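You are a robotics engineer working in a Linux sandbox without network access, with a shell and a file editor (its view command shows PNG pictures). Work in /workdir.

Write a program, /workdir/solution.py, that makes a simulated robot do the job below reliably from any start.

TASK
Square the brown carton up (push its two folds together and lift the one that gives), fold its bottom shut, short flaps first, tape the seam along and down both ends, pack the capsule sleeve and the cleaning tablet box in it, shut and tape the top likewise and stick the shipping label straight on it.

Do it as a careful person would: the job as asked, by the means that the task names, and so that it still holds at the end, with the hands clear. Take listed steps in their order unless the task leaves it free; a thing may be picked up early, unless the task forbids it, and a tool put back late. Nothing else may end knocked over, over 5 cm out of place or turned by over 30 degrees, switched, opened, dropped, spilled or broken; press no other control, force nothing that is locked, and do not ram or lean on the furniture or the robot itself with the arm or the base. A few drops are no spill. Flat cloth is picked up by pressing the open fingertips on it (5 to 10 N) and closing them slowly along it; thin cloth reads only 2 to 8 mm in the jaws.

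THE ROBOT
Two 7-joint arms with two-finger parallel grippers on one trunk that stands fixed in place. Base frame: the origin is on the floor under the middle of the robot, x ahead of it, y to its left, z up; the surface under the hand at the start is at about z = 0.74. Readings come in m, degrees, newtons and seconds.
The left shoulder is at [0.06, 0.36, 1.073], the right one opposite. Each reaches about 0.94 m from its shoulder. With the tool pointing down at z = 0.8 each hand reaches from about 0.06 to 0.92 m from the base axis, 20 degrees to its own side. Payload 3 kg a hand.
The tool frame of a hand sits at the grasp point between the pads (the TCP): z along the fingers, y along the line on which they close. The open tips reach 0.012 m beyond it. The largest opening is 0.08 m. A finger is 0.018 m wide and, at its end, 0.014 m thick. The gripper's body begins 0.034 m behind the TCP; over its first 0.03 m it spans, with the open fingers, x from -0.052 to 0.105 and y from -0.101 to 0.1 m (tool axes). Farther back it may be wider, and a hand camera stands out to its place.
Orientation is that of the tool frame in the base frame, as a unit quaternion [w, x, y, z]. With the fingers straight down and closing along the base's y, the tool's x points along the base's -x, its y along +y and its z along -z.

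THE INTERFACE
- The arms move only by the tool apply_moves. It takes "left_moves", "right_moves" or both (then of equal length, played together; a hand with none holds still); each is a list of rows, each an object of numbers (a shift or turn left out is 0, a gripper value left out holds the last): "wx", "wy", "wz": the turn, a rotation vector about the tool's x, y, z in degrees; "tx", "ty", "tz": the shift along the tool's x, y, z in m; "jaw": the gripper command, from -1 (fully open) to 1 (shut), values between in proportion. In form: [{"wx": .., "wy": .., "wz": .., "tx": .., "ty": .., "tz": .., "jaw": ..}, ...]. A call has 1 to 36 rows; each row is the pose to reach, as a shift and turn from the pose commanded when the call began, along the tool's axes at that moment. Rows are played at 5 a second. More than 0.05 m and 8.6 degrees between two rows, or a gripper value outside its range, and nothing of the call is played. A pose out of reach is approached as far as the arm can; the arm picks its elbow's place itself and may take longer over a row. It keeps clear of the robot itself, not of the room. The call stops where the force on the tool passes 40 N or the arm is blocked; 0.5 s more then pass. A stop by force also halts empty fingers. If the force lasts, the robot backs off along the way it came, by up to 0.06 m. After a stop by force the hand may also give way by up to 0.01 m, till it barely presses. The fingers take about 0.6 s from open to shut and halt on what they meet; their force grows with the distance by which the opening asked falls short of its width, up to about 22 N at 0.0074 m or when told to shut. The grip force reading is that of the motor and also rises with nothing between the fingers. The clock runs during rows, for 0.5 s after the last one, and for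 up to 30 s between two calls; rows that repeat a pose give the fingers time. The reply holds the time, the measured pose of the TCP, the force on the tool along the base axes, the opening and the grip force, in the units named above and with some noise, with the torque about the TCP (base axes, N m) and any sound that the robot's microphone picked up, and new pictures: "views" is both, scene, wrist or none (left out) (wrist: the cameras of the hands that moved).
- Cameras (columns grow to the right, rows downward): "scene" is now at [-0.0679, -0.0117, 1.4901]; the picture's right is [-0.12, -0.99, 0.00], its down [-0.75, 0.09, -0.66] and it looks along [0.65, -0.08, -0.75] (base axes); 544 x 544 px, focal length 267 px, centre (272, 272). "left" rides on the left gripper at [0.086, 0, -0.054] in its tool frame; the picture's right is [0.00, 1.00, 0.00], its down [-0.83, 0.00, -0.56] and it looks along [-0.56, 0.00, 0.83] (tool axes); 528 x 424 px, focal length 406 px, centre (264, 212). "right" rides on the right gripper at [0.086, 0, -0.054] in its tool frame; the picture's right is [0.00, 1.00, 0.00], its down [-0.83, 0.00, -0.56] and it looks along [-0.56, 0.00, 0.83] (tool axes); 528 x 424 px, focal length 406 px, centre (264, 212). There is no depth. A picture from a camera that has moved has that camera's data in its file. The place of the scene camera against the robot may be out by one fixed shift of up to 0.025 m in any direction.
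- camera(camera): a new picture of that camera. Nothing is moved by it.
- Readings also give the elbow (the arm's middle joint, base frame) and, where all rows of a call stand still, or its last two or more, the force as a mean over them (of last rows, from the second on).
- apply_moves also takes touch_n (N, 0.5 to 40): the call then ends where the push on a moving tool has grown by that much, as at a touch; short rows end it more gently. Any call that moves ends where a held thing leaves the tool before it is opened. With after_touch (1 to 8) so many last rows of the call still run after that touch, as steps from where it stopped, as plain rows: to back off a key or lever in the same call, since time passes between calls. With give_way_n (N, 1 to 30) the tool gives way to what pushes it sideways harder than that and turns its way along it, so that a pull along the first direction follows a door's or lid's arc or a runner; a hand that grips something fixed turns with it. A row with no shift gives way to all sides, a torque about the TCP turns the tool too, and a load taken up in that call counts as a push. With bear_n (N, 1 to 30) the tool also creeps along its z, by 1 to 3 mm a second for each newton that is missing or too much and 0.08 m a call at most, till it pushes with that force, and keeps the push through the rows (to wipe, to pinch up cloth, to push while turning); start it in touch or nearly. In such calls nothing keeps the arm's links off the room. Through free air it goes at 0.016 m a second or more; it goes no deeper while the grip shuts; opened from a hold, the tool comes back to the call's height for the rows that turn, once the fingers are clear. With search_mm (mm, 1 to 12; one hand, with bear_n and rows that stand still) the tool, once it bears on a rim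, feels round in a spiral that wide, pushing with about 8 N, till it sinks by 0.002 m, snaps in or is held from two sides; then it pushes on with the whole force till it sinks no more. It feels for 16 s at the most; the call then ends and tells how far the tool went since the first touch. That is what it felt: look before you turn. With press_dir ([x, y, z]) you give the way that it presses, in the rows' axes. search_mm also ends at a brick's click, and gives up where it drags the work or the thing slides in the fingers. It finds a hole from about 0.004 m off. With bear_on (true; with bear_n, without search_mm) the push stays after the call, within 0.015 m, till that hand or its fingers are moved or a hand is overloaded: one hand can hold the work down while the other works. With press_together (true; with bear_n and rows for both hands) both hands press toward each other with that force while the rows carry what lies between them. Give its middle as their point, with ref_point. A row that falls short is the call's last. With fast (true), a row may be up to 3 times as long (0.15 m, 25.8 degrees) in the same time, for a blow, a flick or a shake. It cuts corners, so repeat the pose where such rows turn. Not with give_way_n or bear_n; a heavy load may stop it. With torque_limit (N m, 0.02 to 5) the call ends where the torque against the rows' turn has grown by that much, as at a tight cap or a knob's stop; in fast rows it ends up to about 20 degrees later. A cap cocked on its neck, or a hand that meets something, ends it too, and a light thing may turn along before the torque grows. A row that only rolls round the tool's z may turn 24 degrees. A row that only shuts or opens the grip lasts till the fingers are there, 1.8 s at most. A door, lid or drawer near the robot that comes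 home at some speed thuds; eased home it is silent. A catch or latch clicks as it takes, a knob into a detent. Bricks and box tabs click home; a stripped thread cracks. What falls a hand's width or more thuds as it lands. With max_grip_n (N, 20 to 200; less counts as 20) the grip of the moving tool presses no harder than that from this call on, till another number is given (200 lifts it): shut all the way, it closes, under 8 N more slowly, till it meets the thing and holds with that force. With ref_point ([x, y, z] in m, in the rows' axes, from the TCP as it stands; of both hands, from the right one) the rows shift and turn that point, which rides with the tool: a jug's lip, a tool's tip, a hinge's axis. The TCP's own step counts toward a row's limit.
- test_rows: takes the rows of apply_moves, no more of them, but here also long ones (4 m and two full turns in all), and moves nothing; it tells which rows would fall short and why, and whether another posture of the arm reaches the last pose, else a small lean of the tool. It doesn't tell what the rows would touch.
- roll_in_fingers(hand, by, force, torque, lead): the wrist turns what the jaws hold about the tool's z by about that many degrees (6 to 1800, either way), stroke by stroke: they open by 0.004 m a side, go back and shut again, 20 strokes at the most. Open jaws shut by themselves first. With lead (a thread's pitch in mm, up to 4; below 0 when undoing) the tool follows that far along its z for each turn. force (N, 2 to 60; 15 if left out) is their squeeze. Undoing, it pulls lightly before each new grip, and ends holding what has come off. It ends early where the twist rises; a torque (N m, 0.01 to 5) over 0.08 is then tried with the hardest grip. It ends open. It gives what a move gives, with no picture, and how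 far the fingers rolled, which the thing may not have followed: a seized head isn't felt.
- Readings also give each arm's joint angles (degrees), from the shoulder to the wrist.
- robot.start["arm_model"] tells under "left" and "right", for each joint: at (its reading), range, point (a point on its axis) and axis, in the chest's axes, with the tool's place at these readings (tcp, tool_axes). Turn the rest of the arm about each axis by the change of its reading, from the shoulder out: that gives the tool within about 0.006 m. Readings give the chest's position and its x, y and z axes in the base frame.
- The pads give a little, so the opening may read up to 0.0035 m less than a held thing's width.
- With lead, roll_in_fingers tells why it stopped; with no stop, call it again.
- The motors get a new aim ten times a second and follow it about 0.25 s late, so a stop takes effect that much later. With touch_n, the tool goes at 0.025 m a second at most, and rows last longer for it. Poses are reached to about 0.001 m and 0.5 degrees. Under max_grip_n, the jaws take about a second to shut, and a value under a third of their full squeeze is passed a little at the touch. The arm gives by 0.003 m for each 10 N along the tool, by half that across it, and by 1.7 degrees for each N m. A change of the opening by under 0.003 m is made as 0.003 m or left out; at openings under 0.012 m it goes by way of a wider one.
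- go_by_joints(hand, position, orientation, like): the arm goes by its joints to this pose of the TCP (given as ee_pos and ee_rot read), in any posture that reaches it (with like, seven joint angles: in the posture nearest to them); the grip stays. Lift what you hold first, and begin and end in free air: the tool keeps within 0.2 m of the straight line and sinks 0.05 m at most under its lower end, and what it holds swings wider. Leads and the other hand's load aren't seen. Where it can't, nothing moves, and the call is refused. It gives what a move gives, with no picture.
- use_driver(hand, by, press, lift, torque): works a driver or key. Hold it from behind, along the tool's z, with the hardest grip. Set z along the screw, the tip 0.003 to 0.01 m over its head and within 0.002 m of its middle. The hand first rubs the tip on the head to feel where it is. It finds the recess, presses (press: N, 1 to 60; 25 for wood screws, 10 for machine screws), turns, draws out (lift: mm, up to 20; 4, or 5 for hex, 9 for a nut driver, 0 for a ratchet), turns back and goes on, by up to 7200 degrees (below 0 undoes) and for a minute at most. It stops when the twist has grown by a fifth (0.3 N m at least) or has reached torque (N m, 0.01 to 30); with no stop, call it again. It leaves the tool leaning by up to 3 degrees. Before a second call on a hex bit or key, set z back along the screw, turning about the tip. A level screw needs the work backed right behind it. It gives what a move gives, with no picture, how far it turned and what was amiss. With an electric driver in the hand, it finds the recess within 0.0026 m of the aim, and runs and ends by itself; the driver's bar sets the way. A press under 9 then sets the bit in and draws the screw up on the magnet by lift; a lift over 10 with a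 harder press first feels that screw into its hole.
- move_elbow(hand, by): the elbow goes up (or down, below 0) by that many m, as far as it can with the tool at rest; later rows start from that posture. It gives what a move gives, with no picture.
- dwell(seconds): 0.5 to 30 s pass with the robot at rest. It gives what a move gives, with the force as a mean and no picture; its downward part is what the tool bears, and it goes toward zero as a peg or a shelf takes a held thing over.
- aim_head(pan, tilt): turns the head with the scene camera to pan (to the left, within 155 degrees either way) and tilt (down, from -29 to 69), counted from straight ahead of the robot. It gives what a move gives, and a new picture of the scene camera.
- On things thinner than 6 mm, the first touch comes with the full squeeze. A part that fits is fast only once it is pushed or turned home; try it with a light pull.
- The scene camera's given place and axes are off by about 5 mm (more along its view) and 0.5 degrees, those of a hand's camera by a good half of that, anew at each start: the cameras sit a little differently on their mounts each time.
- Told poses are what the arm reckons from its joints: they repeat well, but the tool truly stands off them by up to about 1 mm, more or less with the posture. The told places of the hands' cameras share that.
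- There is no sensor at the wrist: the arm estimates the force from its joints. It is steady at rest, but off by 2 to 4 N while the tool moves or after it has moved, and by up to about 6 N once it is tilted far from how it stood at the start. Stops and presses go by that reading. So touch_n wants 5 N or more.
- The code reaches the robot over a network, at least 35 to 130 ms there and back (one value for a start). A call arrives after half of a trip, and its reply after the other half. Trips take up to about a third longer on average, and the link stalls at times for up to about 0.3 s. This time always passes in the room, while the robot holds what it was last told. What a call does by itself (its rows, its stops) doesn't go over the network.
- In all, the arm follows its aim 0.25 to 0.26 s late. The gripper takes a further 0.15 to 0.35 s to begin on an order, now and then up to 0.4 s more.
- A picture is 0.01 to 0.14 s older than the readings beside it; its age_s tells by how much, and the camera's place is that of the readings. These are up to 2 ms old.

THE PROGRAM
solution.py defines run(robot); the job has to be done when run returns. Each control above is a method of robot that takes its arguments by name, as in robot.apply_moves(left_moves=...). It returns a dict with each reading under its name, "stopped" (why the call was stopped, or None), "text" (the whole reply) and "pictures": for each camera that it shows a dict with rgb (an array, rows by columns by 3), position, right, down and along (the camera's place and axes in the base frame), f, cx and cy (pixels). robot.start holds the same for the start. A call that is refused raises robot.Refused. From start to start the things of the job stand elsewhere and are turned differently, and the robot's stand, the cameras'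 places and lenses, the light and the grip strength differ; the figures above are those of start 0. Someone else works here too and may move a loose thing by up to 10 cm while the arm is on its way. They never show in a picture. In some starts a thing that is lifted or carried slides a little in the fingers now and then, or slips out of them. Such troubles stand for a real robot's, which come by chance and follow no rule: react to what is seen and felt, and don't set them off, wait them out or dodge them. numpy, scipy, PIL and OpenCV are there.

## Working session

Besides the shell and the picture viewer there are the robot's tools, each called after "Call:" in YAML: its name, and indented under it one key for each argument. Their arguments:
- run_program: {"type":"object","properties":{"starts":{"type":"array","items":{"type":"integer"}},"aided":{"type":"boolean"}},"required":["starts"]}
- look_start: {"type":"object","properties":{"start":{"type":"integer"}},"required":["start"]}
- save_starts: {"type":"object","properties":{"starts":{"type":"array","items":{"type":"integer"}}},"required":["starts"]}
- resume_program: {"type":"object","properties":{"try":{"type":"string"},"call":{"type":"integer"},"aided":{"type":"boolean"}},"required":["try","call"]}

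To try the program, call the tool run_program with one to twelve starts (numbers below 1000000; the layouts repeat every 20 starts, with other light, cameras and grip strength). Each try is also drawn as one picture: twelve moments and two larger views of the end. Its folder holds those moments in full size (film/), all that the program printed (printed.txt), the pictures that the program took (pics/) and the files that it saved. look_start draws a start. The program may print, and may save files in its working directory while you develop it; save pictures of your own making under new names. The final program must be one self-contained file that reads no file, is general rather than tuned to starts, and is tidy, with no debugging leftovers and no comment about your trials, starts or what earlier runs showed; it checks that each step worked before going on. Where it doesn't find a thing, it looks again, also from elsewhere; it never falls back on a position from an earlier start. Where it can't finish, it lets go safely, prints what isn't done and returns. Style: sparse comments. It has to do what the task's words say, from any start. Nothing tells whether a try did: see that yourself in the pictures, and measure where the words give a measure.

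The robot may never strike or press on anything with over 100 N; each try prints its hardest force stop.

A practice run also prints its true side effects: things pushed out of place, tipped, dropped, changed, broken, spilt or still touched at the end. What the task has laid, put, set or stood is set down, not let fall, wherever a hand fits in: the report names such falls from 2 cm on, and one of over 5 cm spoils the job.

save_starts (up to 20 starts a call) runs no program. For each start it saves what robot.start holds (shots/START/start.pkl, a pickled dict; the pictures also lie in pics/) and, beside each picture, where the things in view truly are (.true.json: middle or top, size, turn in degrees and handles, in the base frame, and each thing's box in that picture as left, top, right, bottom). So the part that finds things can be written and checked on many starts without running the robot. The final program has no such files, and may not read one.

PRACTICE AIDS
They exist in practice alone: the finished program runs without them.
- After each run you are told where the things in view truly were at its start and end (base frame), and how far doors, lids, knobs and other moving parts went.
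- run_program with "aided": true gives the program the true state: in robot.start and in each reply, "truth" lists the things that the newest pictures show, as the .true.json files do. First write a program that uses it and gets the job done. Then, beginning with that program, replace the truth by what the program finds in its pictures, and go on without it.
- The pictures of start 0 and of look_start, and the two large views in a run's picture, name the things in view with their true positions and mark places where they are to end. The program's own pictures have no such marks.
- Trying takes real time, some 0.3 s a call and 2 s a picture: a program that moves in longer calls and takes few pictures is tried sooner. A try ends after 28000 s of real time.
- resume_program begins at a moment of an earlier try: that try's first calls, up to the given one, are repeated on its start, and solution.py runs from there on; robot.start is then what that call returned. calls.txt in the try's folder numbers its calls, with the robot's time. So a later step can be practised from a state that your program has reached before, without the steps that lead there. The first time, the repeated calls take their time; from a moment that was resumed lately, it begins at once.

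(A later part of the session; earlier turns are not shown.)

Call:
run_program:
  starts: [120,121,122,124]
  aided: true

```text
start 120: the program ran to its end; ended at 885 s after 338 calls; force stops 0; side effects: cleaning tablet box was let fall 3 cm into its place; picture: runs/100_start120/film.png
truly, at the start (base frame, m): capsule sleeve middle [0.685, -0.079, 0.76], turned 74.0 degrees; brown carton inside top [0.386, -0.099, 0.813], turned -95.0 degrees; cleaning tablet box middle [0.661, -0.278, 0.757], turned -146.0 degrees; shipping label middle [0.53, 0.156, 0.815], turned -104.0 degrees; label feeder middle [0.555, 0.15, 0.777], turned -104.0 degrees; long dark post middle [0.615, 0.355, 0.832], turned -90.0 degrees; brown carton back top flap middle [0.504, -0.249, 0.751], turned to 0.0 degrees (shut 90.0, open 0.0); long dark post middle [0.615, 0.405, 0.832], turned -90.0 degrees; brown carton back wall middle [0.418, -0.242, 0.751], turned to 178.0 degrees (shut 90.0, open 0.0); brown carton back bottom flap middle [0.332, -0.235, 0.751], turned to 0.0 degrees (shut 90.0, open 0.0); brown carton front top flap middle [0.516, -0.11, 0.742], turned to 0.0 degrees (shut 90.0, open 0.0); red tape gun middle [0.567, -0.469, 0.769], turned -1.0 degrees; brown carton left top flap middle [0.515, -0.08, 0.748], turned to 0.0 degrees (shut 90.0, open 0.0); short pale post middle [0.615, 0.455, 0.818], turned -90.0 degrees; brown carton left wall middle [0.433, -0.073, 0.748], turned to 2.0 degrees (shut 90.0, open 0.0); post rack middle [0.615, 0.43, 0.758], turned -90.0 degrees
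truly, at the end (base frame, m): brown carton middle [0.509, -0.146, 0.792], turned -91.0 degrees; shipping label middle [0.466, -0.14, 0.845], turned 0.0 degrees; long dark post middle [0.615, 0.355, 0.832], turned -90.0 degrees; long dark post middle [0.615, 0.405, 0.832], turned -90.0 degrees; pale shelf middle [0.42, 0.47, 0.745], turned -90.0 degrees; brown carton right top flap middle [0.437, -0.212, 0.839], turned to 90.0 degrees (shut 90.0, open 0.0); brown carton right wall middle [0.436, -0.247, 0.792], turned to 89.8 degrees (shut 90.0, open 0.0); brass thumb nut middle [0.535, 0.36, 0.75], turned -90.0 degrees; short pale post middle [0.615, 0.455, 0.818], turned -90.0 degrees; red tape gun middle [0.57, -0.466, 0.769], turned 0.0 degrees; short pale post middle [0.615, 0.505, 0.818], turned -90.0 degrees; folded orange t-shirt middle [0.522, -0.685, 0.791], turned -90.0 degrees; brown carton back top flap middle [0.401, -0.145, 0.843], turned to 90.2 degrees (shut 90.0, open 0.0); post rack middle [0.615, 0.43, 0.758], turned -90.0 degrees; brown carton front top flap middle [0.474, -0.146, 0.843], turned to 90.3 degrees (shut 90.0, open 0.0); folded orange t-shirt middle [0.522, -0.69, 0.771], turned -89.0 degrees
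truly, parts that move: brown carton back top flap turns from 90 (shut) to 0 (open) degrees: 0 at the start, -111.5 to 90.3 on the way, 90.2 at the end; brown carton back wall turns from 90 (shut) to 0 (open) degrees: 178 at the start, 47.4 to 178 on the way, 90.2 at the end; brown carton back bottom flap turns from 90 (shut) to 0 (open) degrees: 0 at the start, 0 to 90.4 on the way, 90 at the end; brown carton front top flap turns from 90 (shut) to 0 (open) degrees: 0 at the start, -111 to 90.3 on the way, 90.3 at the end; brown carton left top flap turns from 90 (shut) to 0 (open) degrees: 0 at the start, 0 to 135.9 on the way, 90 at the end; brown carton left wall turns from 90 (shut) to 0 (open) degrees: 2 at the start, 2 to 132.6 on the way, 89.8 at the end; brown carton front bottom flap turns from 90 (shut) to 0 (open) degrees: 0 at the start, 0 to 90.2 on the way, 90 at the end; brown carton left bottom flap turns from 90 (shut) to 0 (open) degrees: 0 at the start, 0 to 152.1 on the way, 89.7 at the end
  SLID 148 gun [-43.  17.  14.] [-33.  32.  10.] 84.0 83
  SLID 149 gun [-33.  32.  10.] [-47.  10.  11.] 82.0 89
END 16

start 121: the program ran to its end; ended at 992 s after 407 calls; force stops 0; side effects: capsule sleeve was let fall 2 cm into its place; picture: runs/100_start121/film.png
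truly, at the start (base frame, m): capsule sleeve middle [0.601, 0.11, 0.76], turned -64.0 degrees; brown carton inside top [0.351, 0.055, 0.813], turned -68.0 degrees; cleaning tablet box middle [0.61, -0.183, 0.757], turned -57.0 degrees; shipping label middle [0.474, 0.31, 0.815], turned -96.0 degrees; long dark post middle [0.565, 0.455, 0.832], turned -90.0 degrees; label feeder middle [0.5, 0.307, 0.777], turned -96.0 degrees; long dark post middle [0.565, 0.505, 0.832], turned -90.0 degrees; leaflet middle [0.801, -0.138, 0.873], turned -97.0 degrees; brass thumb nut middle [0.485, 0.46, 0.75], turned -90.0 degrees; short pale post middle [0.565, 0.555, 0.818], turned -90.0 degrees; brown carton left top flap middle [0.457, 0.131, 0.748], turned to 0.0 degrees (shut 90.0, open 0.0); brass thumb nut middle [0.485, 0.515, 0.75], turned -90.0 degrees; post rack middle [0.565, 0.53, 0.758], turned -90.0 degrees; brown carton front top flap middle [0.472, 0.105, 0.742], turned to 0.0 degrees (shut 90.0, open 0.0); short pale post middle [0.565, 0.605, 0.818], turned -90.0 degrees; brown carton back top flap middle [0.525, -0.025, 0.751], turned to 0.0 degrees (shut 90.0, open 0.0)
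truly, at the end (base frame, m): brown carton middle [0.498, -0.053, 0.792], turned -89.0 degrees; shipping label middle [0.455, -0.047, 0.845], turned 1.0 degrees; long dark post middle [0.565, 0.455, 0.832], turned -90.0 degrees; folded orange t-shirt middle [0.472, -0.585, 0.791], turned -90.0 degrees; label feeder middle [0.5, 0.307, 0.777], turned -96.0 degrees; red tape gun middle [0.423, -0.335, 0.769], turned 3.0 degrees; long dark post middle [0.565, 0.505, 0.832], turned -90.0 degrees; folded orange t-shirt middle [0.472, -0.59, 0.771], turned -89.0 degrees; brass thumb nut middle [0.485, 0.46, 0.75], turned -90.0 degrees; folded orange t-shirt middle [0.471, -0.583, 0.75], turned -91.0 degrees; brass thumb nut middle [0.485, 0.515, 0.75], turned -90.0 degrees; short pale post middle [0.565, 0.555, 0.818], turned -90.0 degrees; pale shelf middle [0.37, 0.57, 0.745], turned -90.0 degrees; post rack middle [0.565, 0.53, 0.758], turned -90.0 degrees; short pale post middle [0.565, 0.605, 0.818], turned -90.0 degrees; brown carton right wall middle [0.427, -0.156, 0.792], turned to 89.8 degrees (shut 90.0, open 0.0)
truly, parts that move: brown carton left top flap turns from 90 (shut) to 0 (open) degrees: 0 at the start, 0 to 135.6 on the way, 90 at the end; brown carton front top flap turns from 90 (shut) to 0 (open) degrees: 0 at the start, -111 to 90.3 on the way, 90.3 at the end; brown carton back top flap turns from 90 (shut) to 0 (open) degrees: 0 at the start, -112.3 to 90.3 on the way, 90.3 at the end; brown carton left wall turns from 90 (shut) to 0 (open) degrees: 2 at the start, 2 to 132.6 on the way, 89.8 at the end; brown carton left bottom flap turns from 90 (shut) to 0 (open) degrees: 0 at the start, 0 to 150.8 on the way, 89.8 at the end; brown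 carton back wall turns from 90 (shut) to 0 (open) degrees: 178 at the start, 47.4 to 178 on the way, 90.2 at the end; brown carton right wall turns from 90 (shut) to 0 (open) degrees: 2 at the start, 2 to 132.6 on the way, 89.8 at the end; brown carton right bottom flap turns from 90 (shut) to 0 (open) degrees: -0 at the start, -0 to 150.1 on the way, 89.8 at the end
  ! 124 stopped in row 4 (right hand): the held thing left the tool; the commanded pose is now the measured 
Trouble in the step 'tape the bottom': the arm was stopped: stopped in row 4 (right hand): the held thing left the tool; the commanded pose is now the measured one
  TROUBLE c124 ['tape', 'take_gun', 'move', 'move_all', 'play', 'take']
Trouble in the step 'tape the bottom': the tape didn't take
  TROUBLE c163 ['tape', 'roll']
  ! 206 the left wrist leant on something, up to 17 N
  ! 207 the left wrist leant on something, up to 20 N
  ! 208 the left wrist leant on something, up to 6 N
END 16

start 122: the program ran to its end; ended at 905 s after 354 calls; force stops 2, the hardest at 41 N; side effects: cleaning tablet box was let fall 3 cm into its place; picture: runs/100_start122/film.png
truly, at the start (base frame, m): capsule sleeve middle [0.585, -0.047, 0.76], turned -64.0 degrees; brown carton inside top [0.355, -0.203, 0.813], turned -83.0 degrees; cleaning tablet box middle [0.607, -0.299, 0.757], turned 63.0 degrees; shipping label middle [0.427, 0.176, 0.815], turned -120.0 degrees; red tape gun middle [0.455, -0.5, 0.769], turned -1.0 degrees; brown carton back wall middle [0.416, -0.336, 0.751], turned to 178.0 degrees (shut 90.0, open 0.0); brown carton back top flap middle [0.501, -0.326, 0.751], turned to 0.0 degrees (shut 90.0, open 0.0); long dark post middle [0.565, 0.305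, 0.832], turned -90.0 degrees; brown carton back bottom flap middle [0.33, -0.347, 0.751], turned to 0.0 degrees (shut 90.0, open 0.0); label feeder middle [0.449, 0.163, 0.777], turned -120.0 degrees; long dark post middle [0.565, 0.355, 0.832], turned -90.0 degrees; folded orange t-shirt middle [0.472, -0.735, 0.791], turned -90.0 degrees; brown carton front bottom flap middle [0.313, -0.208, 0.742], turned to 0.0 degrees (shut 90.0, open 0.0); short pale post middle [0.565, 0.405, 0.818], turned -90.0 degrees; brown carton left wall middle [0.395, -0.168, 0.748], turned to 2.0 degrees (shut 90.0, open 0.0); brown carton left top flap middle [0.477, -0.158, 0.748], turned to 0.0 degrees (shut 90.0, open 0.0)
truly, at the end (base frame, m): brown carton middle [0.517, -0.16, 0.792], turned -92.0 degrees; shipping label middle [0.47, -0.157, 0.845], turned -2.0 degrees; long dark post middle [0.565, 0.355, 0.832], turned -90.0 degrees; long dark post middle [0.565, 0.305, 0.832], turned -90.0 degrees; red tape gun middle [0.458, -0.502, 0.769], turned 0.0 degrees; short pale post middle [0.565, 0.405, 0.818], turned -90.0 degrees; pale shelf middle [0.37, 0.42, 0.745], turned -90.0 degrees; short pale post middle [0.565, 0.455, 0.818], turned -90.0 degrees; brass thumb nut middle [0.485, 0.365, 0.75], turned -90.0 degrees; brown carton right top flap middle [0.443, -0.224, 0.839], turned to 89.7 degrees (shut 90.0, open 0.0); brown carton right wall middle [0.441, -0.26, 0.792], turned to 89.8 degrees (shut 90.0, open 0.0); label feeder middle [0.449, 0.163, 0.777], turned -120.0 degrees; post rack middle [0.565, 0.38, 0.758], turned -90.0 degrees; small carafe middle [0.395, 0.565, 0.774], turned -90.0 degrees; brown carton back top flap middle [0.409, -0.157, 0.843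], turned to 90.1 degrees (shut 90.0, open 0.0); brown carton front top flap middle [0.481, -0.159, 0.843], turned to 90.1 degrees (shut 90.0, open 0.0)
truly, parts that move: brown carton back wall turns from 90 (shut) to 0 (open) degrees: 178 at the start, 48 to 178 on the way, 90.2 at the end; brown carton back top flap turns from 90 (shut) to 0 (open) degrees: 0 at the start, -112.2 to 90.1 on the way, 90.1 at the end; brown carton back bottom flap turns from 90 (shut) to 0 (open) degrees: 0 at the start, -1.1 to 90.4 on the way, 90 at the end; brown carton front bottom flap turns from 90 (shut) to 0 (open) degrees: 0 at the start, -1 to 90.4 on the way, 90 at the end; brown carton left wall turns from 90 (shut) to 0 (open) degrees: 2 at the start, 2 to 132 on the way, 89.8 at the end; brown carton left top flap turns from 90 (shut) to 0 (open) degrees: 0 at the start, 0 to 136 on the way, 89.7 at the end; brown carton front top flap turns from 90 (shut) to 0 (open) degrees: 0 at the start, -111.1 to 90.1 on the way, 90.1 at the end; brown carton left bottom flap turns from 90 (shut) to 0 (open) degrees: 0 at the start, 0 to 152.4 on the way, 89.7 at the end
  ! 44 stopped in row 7 (right hand): the force on the tool passed its limit at 40 N (the readings are from
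Trouble in the step 'square the carton up': the arm was stopped: stopped in row 7 (right hand): the force on the tool passed its limit at 40 N (the readings are from after the stop); the commanded pose is now the measured one
  TROUBLE c44 ['square', 'slide_carton', 'creep', 'play', 'take']
  ! 53 stopped in row 3 (right hand): the force on the tool passed its limit at 41 N (the readings are from
Trouble in the step 'square the carton up': the arm was stopped: stopped in row 3 (right hand): the force on the tool passed its limit at 41 N (the readings are from after the stop); the commanded pose is now the measured one
  TROUBLE c53 ['square', 'slide_carton', 'play', 'take']
END 16

start 124: the program ran to its end; ended at 895 s after 350 calls; force stops 0; side effects: none; picture: runs/100_start124/film.png
truly, at the start (base frame, m): capsule sleeve middle [0.433, 0.242, 0.76], turned 18.0 degrees; brown carton inside top [0.365, -0.022, 0.813], turned -75.0 degrees; cleaning tablet box middle [0.658, -0.224, 0.757], turned -37.0 degrees; shipping label middle [0.601, 0.171, 0.815], turned -115.0 degrees; label feeder middle [0.624, 0.16, 0.777], turned -115.0 degrees; long dark post middle [0.615, 0.455, 0.832], turned -90.0 degrees; long dark post middle [0.615, 0.505, 0.832], turned -90.0 degrees; brown carton back top flap middle [0.528, -0.122, 0.751], turned to 0.0 degrees (shut 90.0, open 0.0); brown carton left top flap middle [0.48, 0.041, 0.748], turned to 0.0 degrees (shut 90.0, open 0.0); brown carton back wall middle [0.445, -0.145, 0.751], turned to 178.0 degrees (shut 90.0, open 0.0); red tape gun middle [0.567, -0.374, 0.769], turned -3.0 degrees; brown carton front top flap middle [0.491, 0.013, 0.742], turned to 0.0 degrees (shut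 90.0, open 0.0); short pale post middle [0.615, 0.555, 0.818], turned -90.0 degrees; brown carton left wall middle [0.4, 0.019, 0.748], turned to 2.0 degrees (shut 90.0, open 0.0); brown carton back bottom flap middle [0.361, -0.168, 0.751], turned to 0.0 degrees (shut 90.0, open 0.0); post rack middle [0.615, 0.53, 0.758], turned -90.0 degrees
truly, at the end (base frame, m): brown carton middle [0.498, -0.108, 0.792], turned -89.0 degrees; shipping label middle [0.453, -0.108, 0.845], turned 0.0 degrees; folded orange t-shirt middle [0.522, -0.585, 0.791], turned -90.0 degrees; long dark post middle [0.615, 0.455, 0.832], turned -90.0 degrees; folded orange t-shirt middle [0.522, -0.59, 0.771], turned -89.0 degrees; long dark post middle [0.615, 0.505, 0.832], turned -90.0 degrees; folded orange t-shirt middle [0.521, -0.583, 0.75], turned -91.0 degrees; brown carton right top flap middle [0.427, -0.175, 0.839], turned to 89.7 degrees (shut 90.0, open 0.0); brown carton right wall middle [0.427, -0.211, 0.792], turned to 89.8 degrees (shut 90.0, open 0.0); red tape gun middle [0.569, -0.377, 0.769], turned -3.0 degrees; brass thumb nut middle [0.535, 0.515, 0.75], turned -90.0 degrees; pale shelf middle [0.42, 0.57, 0.745], turned -90.0 degrees; short pale post middle [0.615, 0.555, 0.818], turned -90.0 degrees; brown carton back top flap middle [0.39, -0.11, 0.843], turned to 89.8 degrees (shut 90.0, open 0.0); brown carton front top flap middle [0.463, -0.109, 0.843], turned to 89.8 degrees (shut 90.0, open 0.0); post rack middle [0.615, 0.53, 0.758], turned -90.0 degrees
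truly, parts that move: brown carton back top flap turns from 90 (shut) to 0 (open) degrees: 0 at the start, -112 to 89.9 on the way, 89.8 at the end; brown carton left top flap turns from 90 (shut) to 0 (open) degrees: 0 at the start, 0 to 135.6 on the way, 89.7 at the end; brown carton back wall turns from 90 (shut) to 0 (open) degrees: 178 at the start, 47.4 to 178 on the way, 90.2 at the end; brown carton front top flap turns from 90 (shut) to 0 (open) degrees: 0 at the start, -111.1 to 89.8 on the way, 89.8 at the end; brown carton left wall turns from 90 (shut) to 0 (open) degrees: 2 at the start, 2 to 132.6 on the way, 89.8 at the end; brown carton back bottom flap turns from 90 (shut) to 0 (open) degrees: 0 at the start, 0 to 90.4 on the way, 90 at the end; brown carton left bottom flap turns from 90 (shut) to 0 (open) degrees: 0 at the start, 0 to 149.9 on the way, 89.7 at the end; brown carton right wall turns from 90 (shut) to 0 (open) degrees: 2 at the start, 2 to 89.9 on the way, 89.8 at the end
END 16
```

```bash
cd /workdir
sed -n '/^6 tape/,/^8 /p' runs/100_start121/log.txt | cut -c1-170; echo ======; sed -n '/^6 tape/,/^8 /p' runs/100_start120/log.txt | cut -c1-150; echo =====; sed -n '/^2 sq/,/^3 /p' runs/100_start122/log.txt | cut -c1-170
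```

```text
6 tape the bottom t286 c102
  J 104 l 48 -10 -2 131 16 65 36 > -2 -42 2 158 2 64 -2 low 1.04 lamp 0.11
  tap 0.326 -0.357 [2.8] m0.87 err -2 1 0.8 
  J 110 l -2 -42 2 158 2 64 -2 > 56 -32 -27 159 -16 23 -4 low 1.04 lamp 0.18
  peek 113 [ 0.   0.75 -0.375] 0.80 [0. 0. 0.] 0.00
  J 118 r -9 -39 -7 156 -5 63 -13 > -5 -39 7 166 8 35 -7 low 1.02 lamp 0.95
  confirm tap [2 0 0] 0.7903
  ! 124 stopped in row 4 (right hand): the held thing left the tool; the commanded pose is now the measured 
  TROUBLE c124 ['tape', 'take_gun', 'move', 'move_all', 'play', 'take']
[(array([ 0.425, -0.112,  0.932]), [66.1, 14.0, -13.7, 135.8, -2.4, 2.2, 9.7]), (array([ 0.389, -0.355,  0.87 ]), [-55.1, -26.7, 77.9, 168.7, 90.7, 19.4, -65.1])]
  J 129 l 69 1 -17 135 -9 16 13 > -2 -42 2 158 2 64 -2 low 1.01 lamp 0.14
  J 132 r -40 -64 44 169 53 58 -39 > -16 -38 -2 156 -1 62 -17 low 1.02 lamp 0.95
  J 135 l -2 -42 2 158 2 64 -2 > 38 -24 -4 144 13 69 25 low 1.04 lamp 0.14
  car 0.420 -0.051 [ 1.2 85.  56. ] m0.93 err 2 2 -0.2 bb53 bt1 bw93 lb91 lw87
  J 139 l 41 -9 5 130 18 65 34 > -3 -42 2 158 2 64 -2 low 1.04 lamp 0.11
  tap 0.324 -0.361 [5.] m0.69 err -3 0 1.0 
  tap 0.324 -0.361 [4.8] m0.86 err -3 0 0.8 
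  J 147 l -3 -42 2 158 2 64 -2 > 59 -33 -30 159 -22 24 4 low 1.04 lamp 0.17
  peek 150 [ 0.  -0.75  0.375] 0.75 [0. 0. 0.] 0.00
  confirm tap [-2 0 0] 0.8441
  roll [ 0 5 -4] 
  roll [ 0 1 -4] 
  TROUBLE c163 ['tape', 'roll']
[(array([ 0.423, -0.106,  0.929]), [69.3, 13.8, -17.5, 136.6, -6.3, 2.3, 15.9]), (array([0.417, 0.104, 1.109]), [6.7, 58.5, 58.6, 61.6, 16.3, 121.5, 73.9])]
  J 168 r -50 13 56 108 -7 92 9 > -7 -53 10 174 14 42 -12 low 1.01 lamp 0.95
  J 175 r -50 -77 52 168 63 72 -46 > -16 -38 -2 156 -1 62 -16 low 1.02 lamp 0.95
  J 178 l 72 0 -20 136 -12 17 19 > -2 -42 2 158 2 64 -2 low 1.01 lamp 0.14
  J 181 l -2 -42 2 158 2 64 -2 > 37 -25 -3 145 13 69 25 low 1.04 lamp 0.14
  car 0.413 -0.044 [ 4.9 85.  56. ] m0.93 err 1 3 -0.7 bb53 bt0 bw93 lb91 lw87
  tap 0.327 -0.357 [3.4] m0.87 err -3 0 0.4 
  J 189 l 18 -43 -16 158 -12 65 11 > 60 -34 -31 160 -30 25 14 low 1.04 lamp 0.17
  peek 192 [ 0 -2 1] 0.75 [0. 0. 0.] 0.00
  confirm tap [-2 0 0] 0.8213
  roll [ 0 5 -3] 
  roll [ 2 2 -3] heard: rip
  ! 206 the left wrist leant on something, up to 17 N
  roll [ 9 11 11] heard: rip, rip
  ! 207 the left wrist leant on something, up to 20 N
  ! 208 the left wrist leant on something, up to 6 N
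  roll [1 0 2] heard: rip, rip, rip, rip, rip
  roll [ 1 -3 -3] heard: rip
  roll [ 0 2 -3] heard: snap
  J 220 r -50 -77 51 168 62 72 -46 > -16 -38 -2 156 -1 62 -17 low 1.02 lamp 0.95
  J 223 l 84 -16 -41 148 -36 19 34 > 38 -25 -4 145 13 69 25 low 1.01 lamp 0.15
  car 0.413 -0.041 [ 5.3 90.  90. ] m0.92 err 1 1 -0.9 bb90 bw93 lb91 lw87
7 lay the carton on its si t523 c225
  peek 230 [ 2 -5 0] 0.84 [-2 0 1] 0.93
  car 0.445 -0.057 [0.4 0. ] m0.95 err ? bb90 lt-0 lw87
8 stand it upright t555 c237
======
6 tape the bottom t325 c119
  tap 0.472 -0.484 [-0.3] m0.84 err -1 0 0.7 
  J 125 l 11 -42 -10 158 -7 64 6 > 61 -32 -32 158 -19 24 -3 low 1.04 lamp 0.17
  peek 128 [ 2 3 -1] 0.76 [-2 1 -2] 0.95
  confirm tap [-0.75 0.  0. ] 0.8407
  roll [ 3 5 -8] heard: rip
  roll [ 3 0 -8] heard: rip
  roll [3 2 5] heard: rip, rip
  roll [ 4 0 -2] heard: rip, rip, rip, rip, rip
  SLID 148 gun [-43.  17.  14.] [-33.  32.  10.] 84.0 83
  roll [ 4 -2 3] heard: rip
  SLID 149 gun [-33.  32.  10.] [-47.  10.  11.] 82.0 89
  roll [ 4 1 -8] heard: snap
  SLID 150 gun [-47.  10.  11.] [-45.  16.  12.] 80.0 88
  J 157 l 76 4 -24 131 -2 18 7 > 39 -22 -6 143 12 68 24 low 1.01 lamp 0.13
  car 0.431 -0.157 [-2.8 90.  81. ] m0.92 err 2 2 -0.0 bb90 bw93 lb92 lt-0 lw87
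7 lay the carton on its si t414 c159
  peek 164 [ 1 -8 0] 0.86 [-2 0 0] 0.96
  car 0.455 -0.155 [ 0.8 -1.5] m0.95 err ? bb90 bt1 lb91 lt-0 lw87
8 stand it upright t446 c171
=====
2 square the carton up t75 c34
  J 36 l 40 15 -21 106 6 60 47 > -3 -42 2 158 2 64 -2 low 1.02 lamp 0.01
  car 0.408 -0.270 [7.1] m0.93 err 1 -3 0.2 bb0 bt0 bw178 lb0 lw2
  J 41 r -14 -36 18 155 18 75 -11 > 10 -31 3 156 2 56 4 low 1.01 lamp 0.95
  confirm car [0. 0. 0.] 1.0000
  ! 44 stopped in row 7 (right hand): the force on the tool passed its limit at 40 N (the readings are from
  TROUBLE c44 ['square', 'slide_carton', 'creep', 'play', 'take']
[(array([0.38, 0.36, 1.06]), [-2.6, -41.7, 2.4, 158.0, 1.9, 63.8, -1.6]), (array([ 0.409, -0.27 ,  0.765]), [12.1, 17.0, 1.1, 160.2, -5.5, 2.9, 11.4])]
  car 0.408 -0.270 [7.3] m0.93 err 1 -3 0.4 bb0 bt0 bw178 lb0 lt0 lw2
  confirm car [0. 0. 0.] 1.0000
  ! 53 stopped in row 3 (right hand): the force on the tool passed its limit at 41 N (the readings are from
  TROUBLE c53 ['square', 'slide_carton', 'play', 'take']
[(array([0.38, 0.36, 1.06]), [-2.6, -41.7, 2.3, 158.0, 1.9, 63.8, -1.6]), (array([ 0.411, -0.267,  0.764]), [12.1, 17.2, 0.7, 159.6, -8.7, 3.1, 14.0])]
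  car 0.411 -0.268 [7.7] m0.94 err 1 -3 0.2 bb0 bt0 bw178 lb0 lw2
  confirm car [0. 0. 0.] 1.0000
  J 66 l -3 -42 2 158 2 64 -2 > 38 -12 -9 137 12 65 20 low 1.01 lamp 0.09
  car 0.475 -0.181 [18.9] m0.95 err 1 -3 -0.5 bb0 bt0 bw178 lb0 lt0 lw2
  confirm car [12 0 -1] 0.8118
  ! 74 stopped in row 11 (left hand): the force on the tool changed by as much as was asked; the commanded 
  push 0.0012 0.0150 [-6 17 -1]
  J 90 l -100 40 129 162 -29 24 -16 > 37 -16 -7 137 12 69 22 low 0.82 lamp 0.09
  car 0.473 -0.173 [18.1  0. ] m0.92 err -2 2 -0.5 bb0 bt0 bw92 lb-0 lt-0 lw88
3 stand it bottom up t206 c92
```

```bash
cd /workdir && ls && wc -l src/*.py
```

```text
__pycache__
b.sh
dev
log.txt
mk.sh
mkdev.py
pics
runs
shots
solution.py
src
src_ctx9a
start0
x.sh
   90 src/a_base.py
  192 src/b_motion.py
  251 src/c_vision.py
  152 src/d_poses.py
  233 src/e_plan.py
  436 src/f_job.py
    9 src/g_run.py
  164 src/z_dev.py
 1527 total
```

```bash
cd /workdir && cat src/a_base.py src/b_motion.py
```

```text
import collections
import contextlib
import itertools
from functools import partial

import cv2
import numpy as np
from scipy import ndimage
from scipy.spatial.transform import Rotation, Slerp

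X, Y, Z = np.eye(3)
L, R = "left", "right"
HANDS = (L, R)
SIDE, OTHER = {L: 1, R: -1}, {L: R, R: L}
TABLE, MIDDLE = 0.74, -0.08

# A place is (x, y, yaw). The carton's x runs across its seam, its y along it.
HALF = np.array([0.0735, 0.1035, 0.0528])
FLAP = 0.071
UPSIDE_DOWN, LYING, UPRIGHT = TABLE + 0.121, TABLE + 0.0735, TABLE + 0.053
SLEEVE, TABLETS, GUN, LABEL, CARTON = "capsule sleeve", "tablet box", "tape gun", "label", "carton"
SIZE = {SLEEVE: (0.15, 0.04, 0.04), TABLETS: (0.11, 0.045, 0.035)}
LABEL_HALF, LABEL_Z, LABEL_ACROSS = (0.057, 0.038), TABLE + 0.075, 0.028


class Failed(Exception):
    pass


def V(*a):
    return np.array(a, float)


def unit(v):
    return np.asarray(v, float) / np.linalg.norm(v)


def rot(axis, degrees):
    x, y, z = axis
    k, a = np.array([[0, -z, y], [z, 0, -x], [-y, x, 0]]), np.radians(degrees)
    return np.eye(3) + np.sin(a) * k + (1 - np.cos(a)) * k @ k


def frame(z, x):
    z = unit(z)
    x = unit(x - z * (x @ z))
    return np.column_stack([x, np.cross(z, x), z])


def down(yaw=0.0):
    return rot(Z, yaw) @ np.diag([-1.0, 1.0, -1.0])


def turn_between(a, b):
    return np.degrees(np.arccos(np.clip((np.trace(a.T @ b) - 1) / 2, -1, 1)))


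def wrap(angle, period=360):
    return (angle + period / 2) % period - period / 2


def ramp(x, a, b):
    return float(np.clip((x - a) / (b - a), 0, 1))


def steps(a, b, size):
    return np.linspace(a, b, int(np.ceil(abs(b - a) / size)) + 1)[1:]


def part_way(a, b, k):
    return np.asarray(a) + (np.asarray(b) - a) * k


def axes(place, z=0.0):
    return V(place[0], place[1], z), rot(Z, place[2])


def placed(points, place):
    origin, K = axes(place)
    return origin + points @ K.T


def shifted(pose, by):
    return pose[0] + by, pose[1]


def block(xs, ys, zs):
    return np.array(list(itertools.product(xs, ys, zs)), float)


class Arm:
    """Kinematics, to choose postures that keep the elbow up and the joints off their limits."""

    def __init__(self, model, chest):
        self.q0 = np.radians(model["at"])
        self.low, self.high = np.radians(model["range"]).T
        self.low[3] = max(self.low[3], np.radians(35))
        self.points = np.array(model["point"]) + chest
        self.axes = np.array([unit(a) for a in model["axis"]])
        self.tcp = np.array(model["tcp"]) + chest
        self.tool = Rotation.from_matrix(np.array(model["tool_axes"]).T).as_matrix()

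    def forward(self, q):
        r, t, points, spins = np.eye(3), np.zeros(3), [], []
        for point, axis, angle in zip(self.points, self.axes, np.degrees(q - self.q0)):
            points.append(r @ point + t)
            spins.append(r @ axis)
            m = rot(spins[-1], angle)
            r, t = m @ r, m @ (t - points[-1]) + points[-1]
        p = r @ self.tcp + t
        return p, r @ self.tool, np.vstack([np.cross(spins, p - points).T, 0.3 * np.transpose(spins)])

    def solve(self, pose, q, rounds):
        for _ in range(rounds):
            at, tool, jac = self.forward(q)
            miss = np.r_[pose[0] - at, 0.3 * Rotation.from_matrix(pose[1] @ tool.T).as_rotvec()]
            if np.linalg.norm(miss) < 3e-4:
                break
            dq = jac.T @ np.linalg.solve(jac @ jac.T + 1e-4 * np.eye(6), miss)
            q = np.clip(q + dq * min(1, 0.4 / abs(dq).max()), self.low, self.high)
        return q, np.linalg.norm(miss)

    def follow(self, poses, q):
        """The least distance from a joint limit along the poses, in degrees, and the last posture."""
        least = 180.0
        for pose in poses[:1] + path(poses[0], poses[1:], 0.07, 16):
            q, miss = self.solve(pose, q, 12)
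            least = min(least, np.degrees(np.minimum(q - self.low, self.high - q)).min() - 1000 * miss)
            if least < -10:
                break
        return least, q

    def posture(self, poses):
        """A natural posture at poses[0] from which the arm can follow them all, and its margin."""
        found = []
        for twist, roll in itertools.product((0, 70, -70), (-150, -45, 60)):
            q = np.radians([20, 10, 0, 130, twist, 60, roll])
            for _ in range(3):
                q[2] = 0
                q, miss = self.solve(poses[0], q, 15)
            if all(abs(q - other).max() > 0.3 for other in found):
                found.append(q)
        margins = [self.follow(poses, q)[0] for q in found]
        costs = [abs(q[2]) + abs(q[0]) / 2 + max(0, abs(q[4]) - 1.8) + max(0, -q[5]) / 2 - min(m, 20) / 50 + 3 * (m < 0)
                 for q, m in zip(found, margins)]
        return found[np.argmin(costs)], margins[np.argmin(costs)]


def between(a, b, shares):
    turns = Slerp([0, 1], Rotation.from_matrix([a[1], b[1]]))(shares).as_matrix()
    return [(a[0] + (b[0] - a[0]) * k, r) for k, r in zip(shares, turns)]


def path(start, poses, step, turn=8.0):
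    out = []
    for a, b in zip([start, *poses], poses):
        n = int(max(np.linalg.norm(b[0] - a[0]) / step, turn_between(a[1], b[1]) / turn) + 0.99)
        out += between(a, b, np.linspace(0, 1, n + 1)[1:]) if n else []
    return out or list(poses[-1:])


def levelled(pose):
    """The pose at a height for travelling: over the things, with the wrist under the lamp."""
    return V(*pose[0][:2], np.clip(pose[0][2], 1.03, 1.06)), pose[1]


class Bot:
    def __init__(self, robot):
        self.robot, self.last, self.heard = robot, robot.start, ""
        self.arms = {h: Arm(robot.start["arm_model"][h], np.array(robot.start["chest position"])) for h in HANDS}
        self.aim = {h: self.pose(h) for h in HANDS}

    def pose(self, h):
        w, x, y, z = self.last[h + "_ee_rot"]
        return V(*self.last[h + "_ee_pos"]), Rotation.from_quat([x, y, z, w]).as_matrix()

    def force(self, h):
        return V(*self.last[h + "_contact_force"])

    def joints(self, h):
        return np.radians(self.last[h + "_joint angles"])

    def gap(self, h):
        return self.last[h + "_finger_gap"]

    def sync(self, *hands):
        self.aim.update({h: self.pose(h) for h in hands})

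    def take(self, reply, touching=False):
        self.last = reply
        self.heard += " ".join(line for line in reply["text"].split("\n") if "heard" in line)
        if reply["stopped"]:
            self.sync(*HANDS)
            if not touching:
                raise Failed(f"the arm was stopped: {reply['stopped']}")

    def rows(self, h, poses, gaps):
        at, tool = self.aim[h]
        rows = []
        for (p, r), gap in zip(poses, gaps):
            move = (*tool.T @ (p - at), *np.degrees(Rotation.from_matrix(tool.T @ r).as_rotvec()))
            rows.append(dict(zip(("tx", "ty", "tz", "wx", "wy", "wz"), map(float, move))))
            if gap is not None:
                rows[-1]["jaw"] = float(np.clip(1 - gap / 0.04, -1, 1))
        return rows

    def play(self, paths, gaps=None, **options):
        """Plays one pose a row for each hand in paths; gaps holds an opening, or one for each row."""
        count = max(map(len, paths.values()))
        paths = {h: poses + poses[-1:] * (count - len(poses)) for h, poses in paths.items()}
        gaps = {h: np.broadcast_to((gaps or {}).get(h), count) for h in paths}
        for i in range(0, count, 36):
            moves = {h + "_moves": self.rows(h, poses[i:i + 36], gaps[h][i:]) for h, poses in paths.items()}
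            self.aim.update({h: poses[i:i + 36][-1] for h, poses in paths.items()})
            self.take(self.robot.apply_moves(**moves, **options), "touch_n" in options)
            if self.last["stopped"]:
                return
            for h in paths:
                (p, r), (aim, tool) = self.pose(h), self.aim[h]
                if np.linalg.norm(p - aim) > 0.015 or turn_between(r, tool) > 6:
                    self.sync(*HANDS)
                    raise Failed(f"the {h} arm fell short")

    def creep(self, h, *poses, step=0.004, gap=None, **options):
        self.play({h: path(self.aim[h], poses, step)}, {h: gap}, **options)

    def lower(self, h, pose, slack=0.004):
        self.creep(h, pose, step=0.005, touch_n=10)
        if np.linalg.norm(self.aim[h][0] - pose[0]) > slack:
            raise Failed(f"the {h} hand met something")

    def move_all(self, routes, gaps=None, step=0.045):
        paths = {}
        for h, poses in routes.items():
            *early, before, end = [self.aim[h]] + path(self.aim[h], poses, step)
            paths[h] = (early + [before])[1:] + between(before, end, (0.6, 0.9, 1.0))
        self.play(paths, gaps)

    def move(self, h, *poses, step=0.045, gap=None):
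        self.move_all({h: poses}, {h: gap}, step)

    def jaws(self, h, gap):
        self.play({h: [self.aim[h]] * 6}, {h: gap})

    def dwell(self, seconds):
        self.take(self.robot.dwell(seconds=seconds))

    def turn_joints(self, h, pose, posture):
        x, y, z, w = Rotation.from_matrix(pose[1]).as_quat().tolist()
        try:
            reply = self.robot.go_by_joints(hand=h, position=pose[0].tolist(), orientation=[w, x, y, z], like=np.degrees(posture).tolist())
        except self.robot.Refused:
            way = [self.arms[h].forward(part_way(self.joints(h), posture, k)) for k in steps(0, 0.9, 0.1)]
            return self.move(h, *map(levelled, way), pose)
        self.aim[h] = pose
        self.take(reply)

    def enter(self, routes, gaps=None, like=None):
        """Takes each hand over the things to the first of its poses, in a posture that suits them all."""
        ways = {}
        for h in sorted(routes, key=lambda h: abs(self.aim[h][0][1] - MIDDLE)):
            arm, poses = self.arms[h], [levelled(routes[h][0]), *routes[h]]
            best, margin = arm.posture(poses) if like is None else (arm.solve(poses[0], np.radians(like), 30)[0], 15)
            x, y, _ = poses[0][0]
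            for share in (1, 0.6, 0.3, 0):
                aside = shifted(poses[0], share * V(min(0, 0.5 - x), SIDE[h] * max(0, 0.2 - SIDE[h] * (y - MIDDLE)), 0))
                slack, posture = arm.follow([poses[0], aside], best)
                if slack > 5:
                    break
            way = [levelled(self.aim[h])] + [aside] * (len(routes) > 1)
            on_the_way, q = arm.follow([self.aim[h], *way, poses[0]], self.joints(h))
            if on_the_way < 2 or abs(q - best).max() > 0.35 or arm.follow(poses, q)[0] < min(15, margin - 2):
                self.move(h, way[0])
                self.turn_joints(h, aside, posture)
                way = []
            elif len(routes) > 1:
                self.move(h, *way)
                way = []
            ways[h] = way + poses[:2]
        self.move_all(ways, gaps)
```

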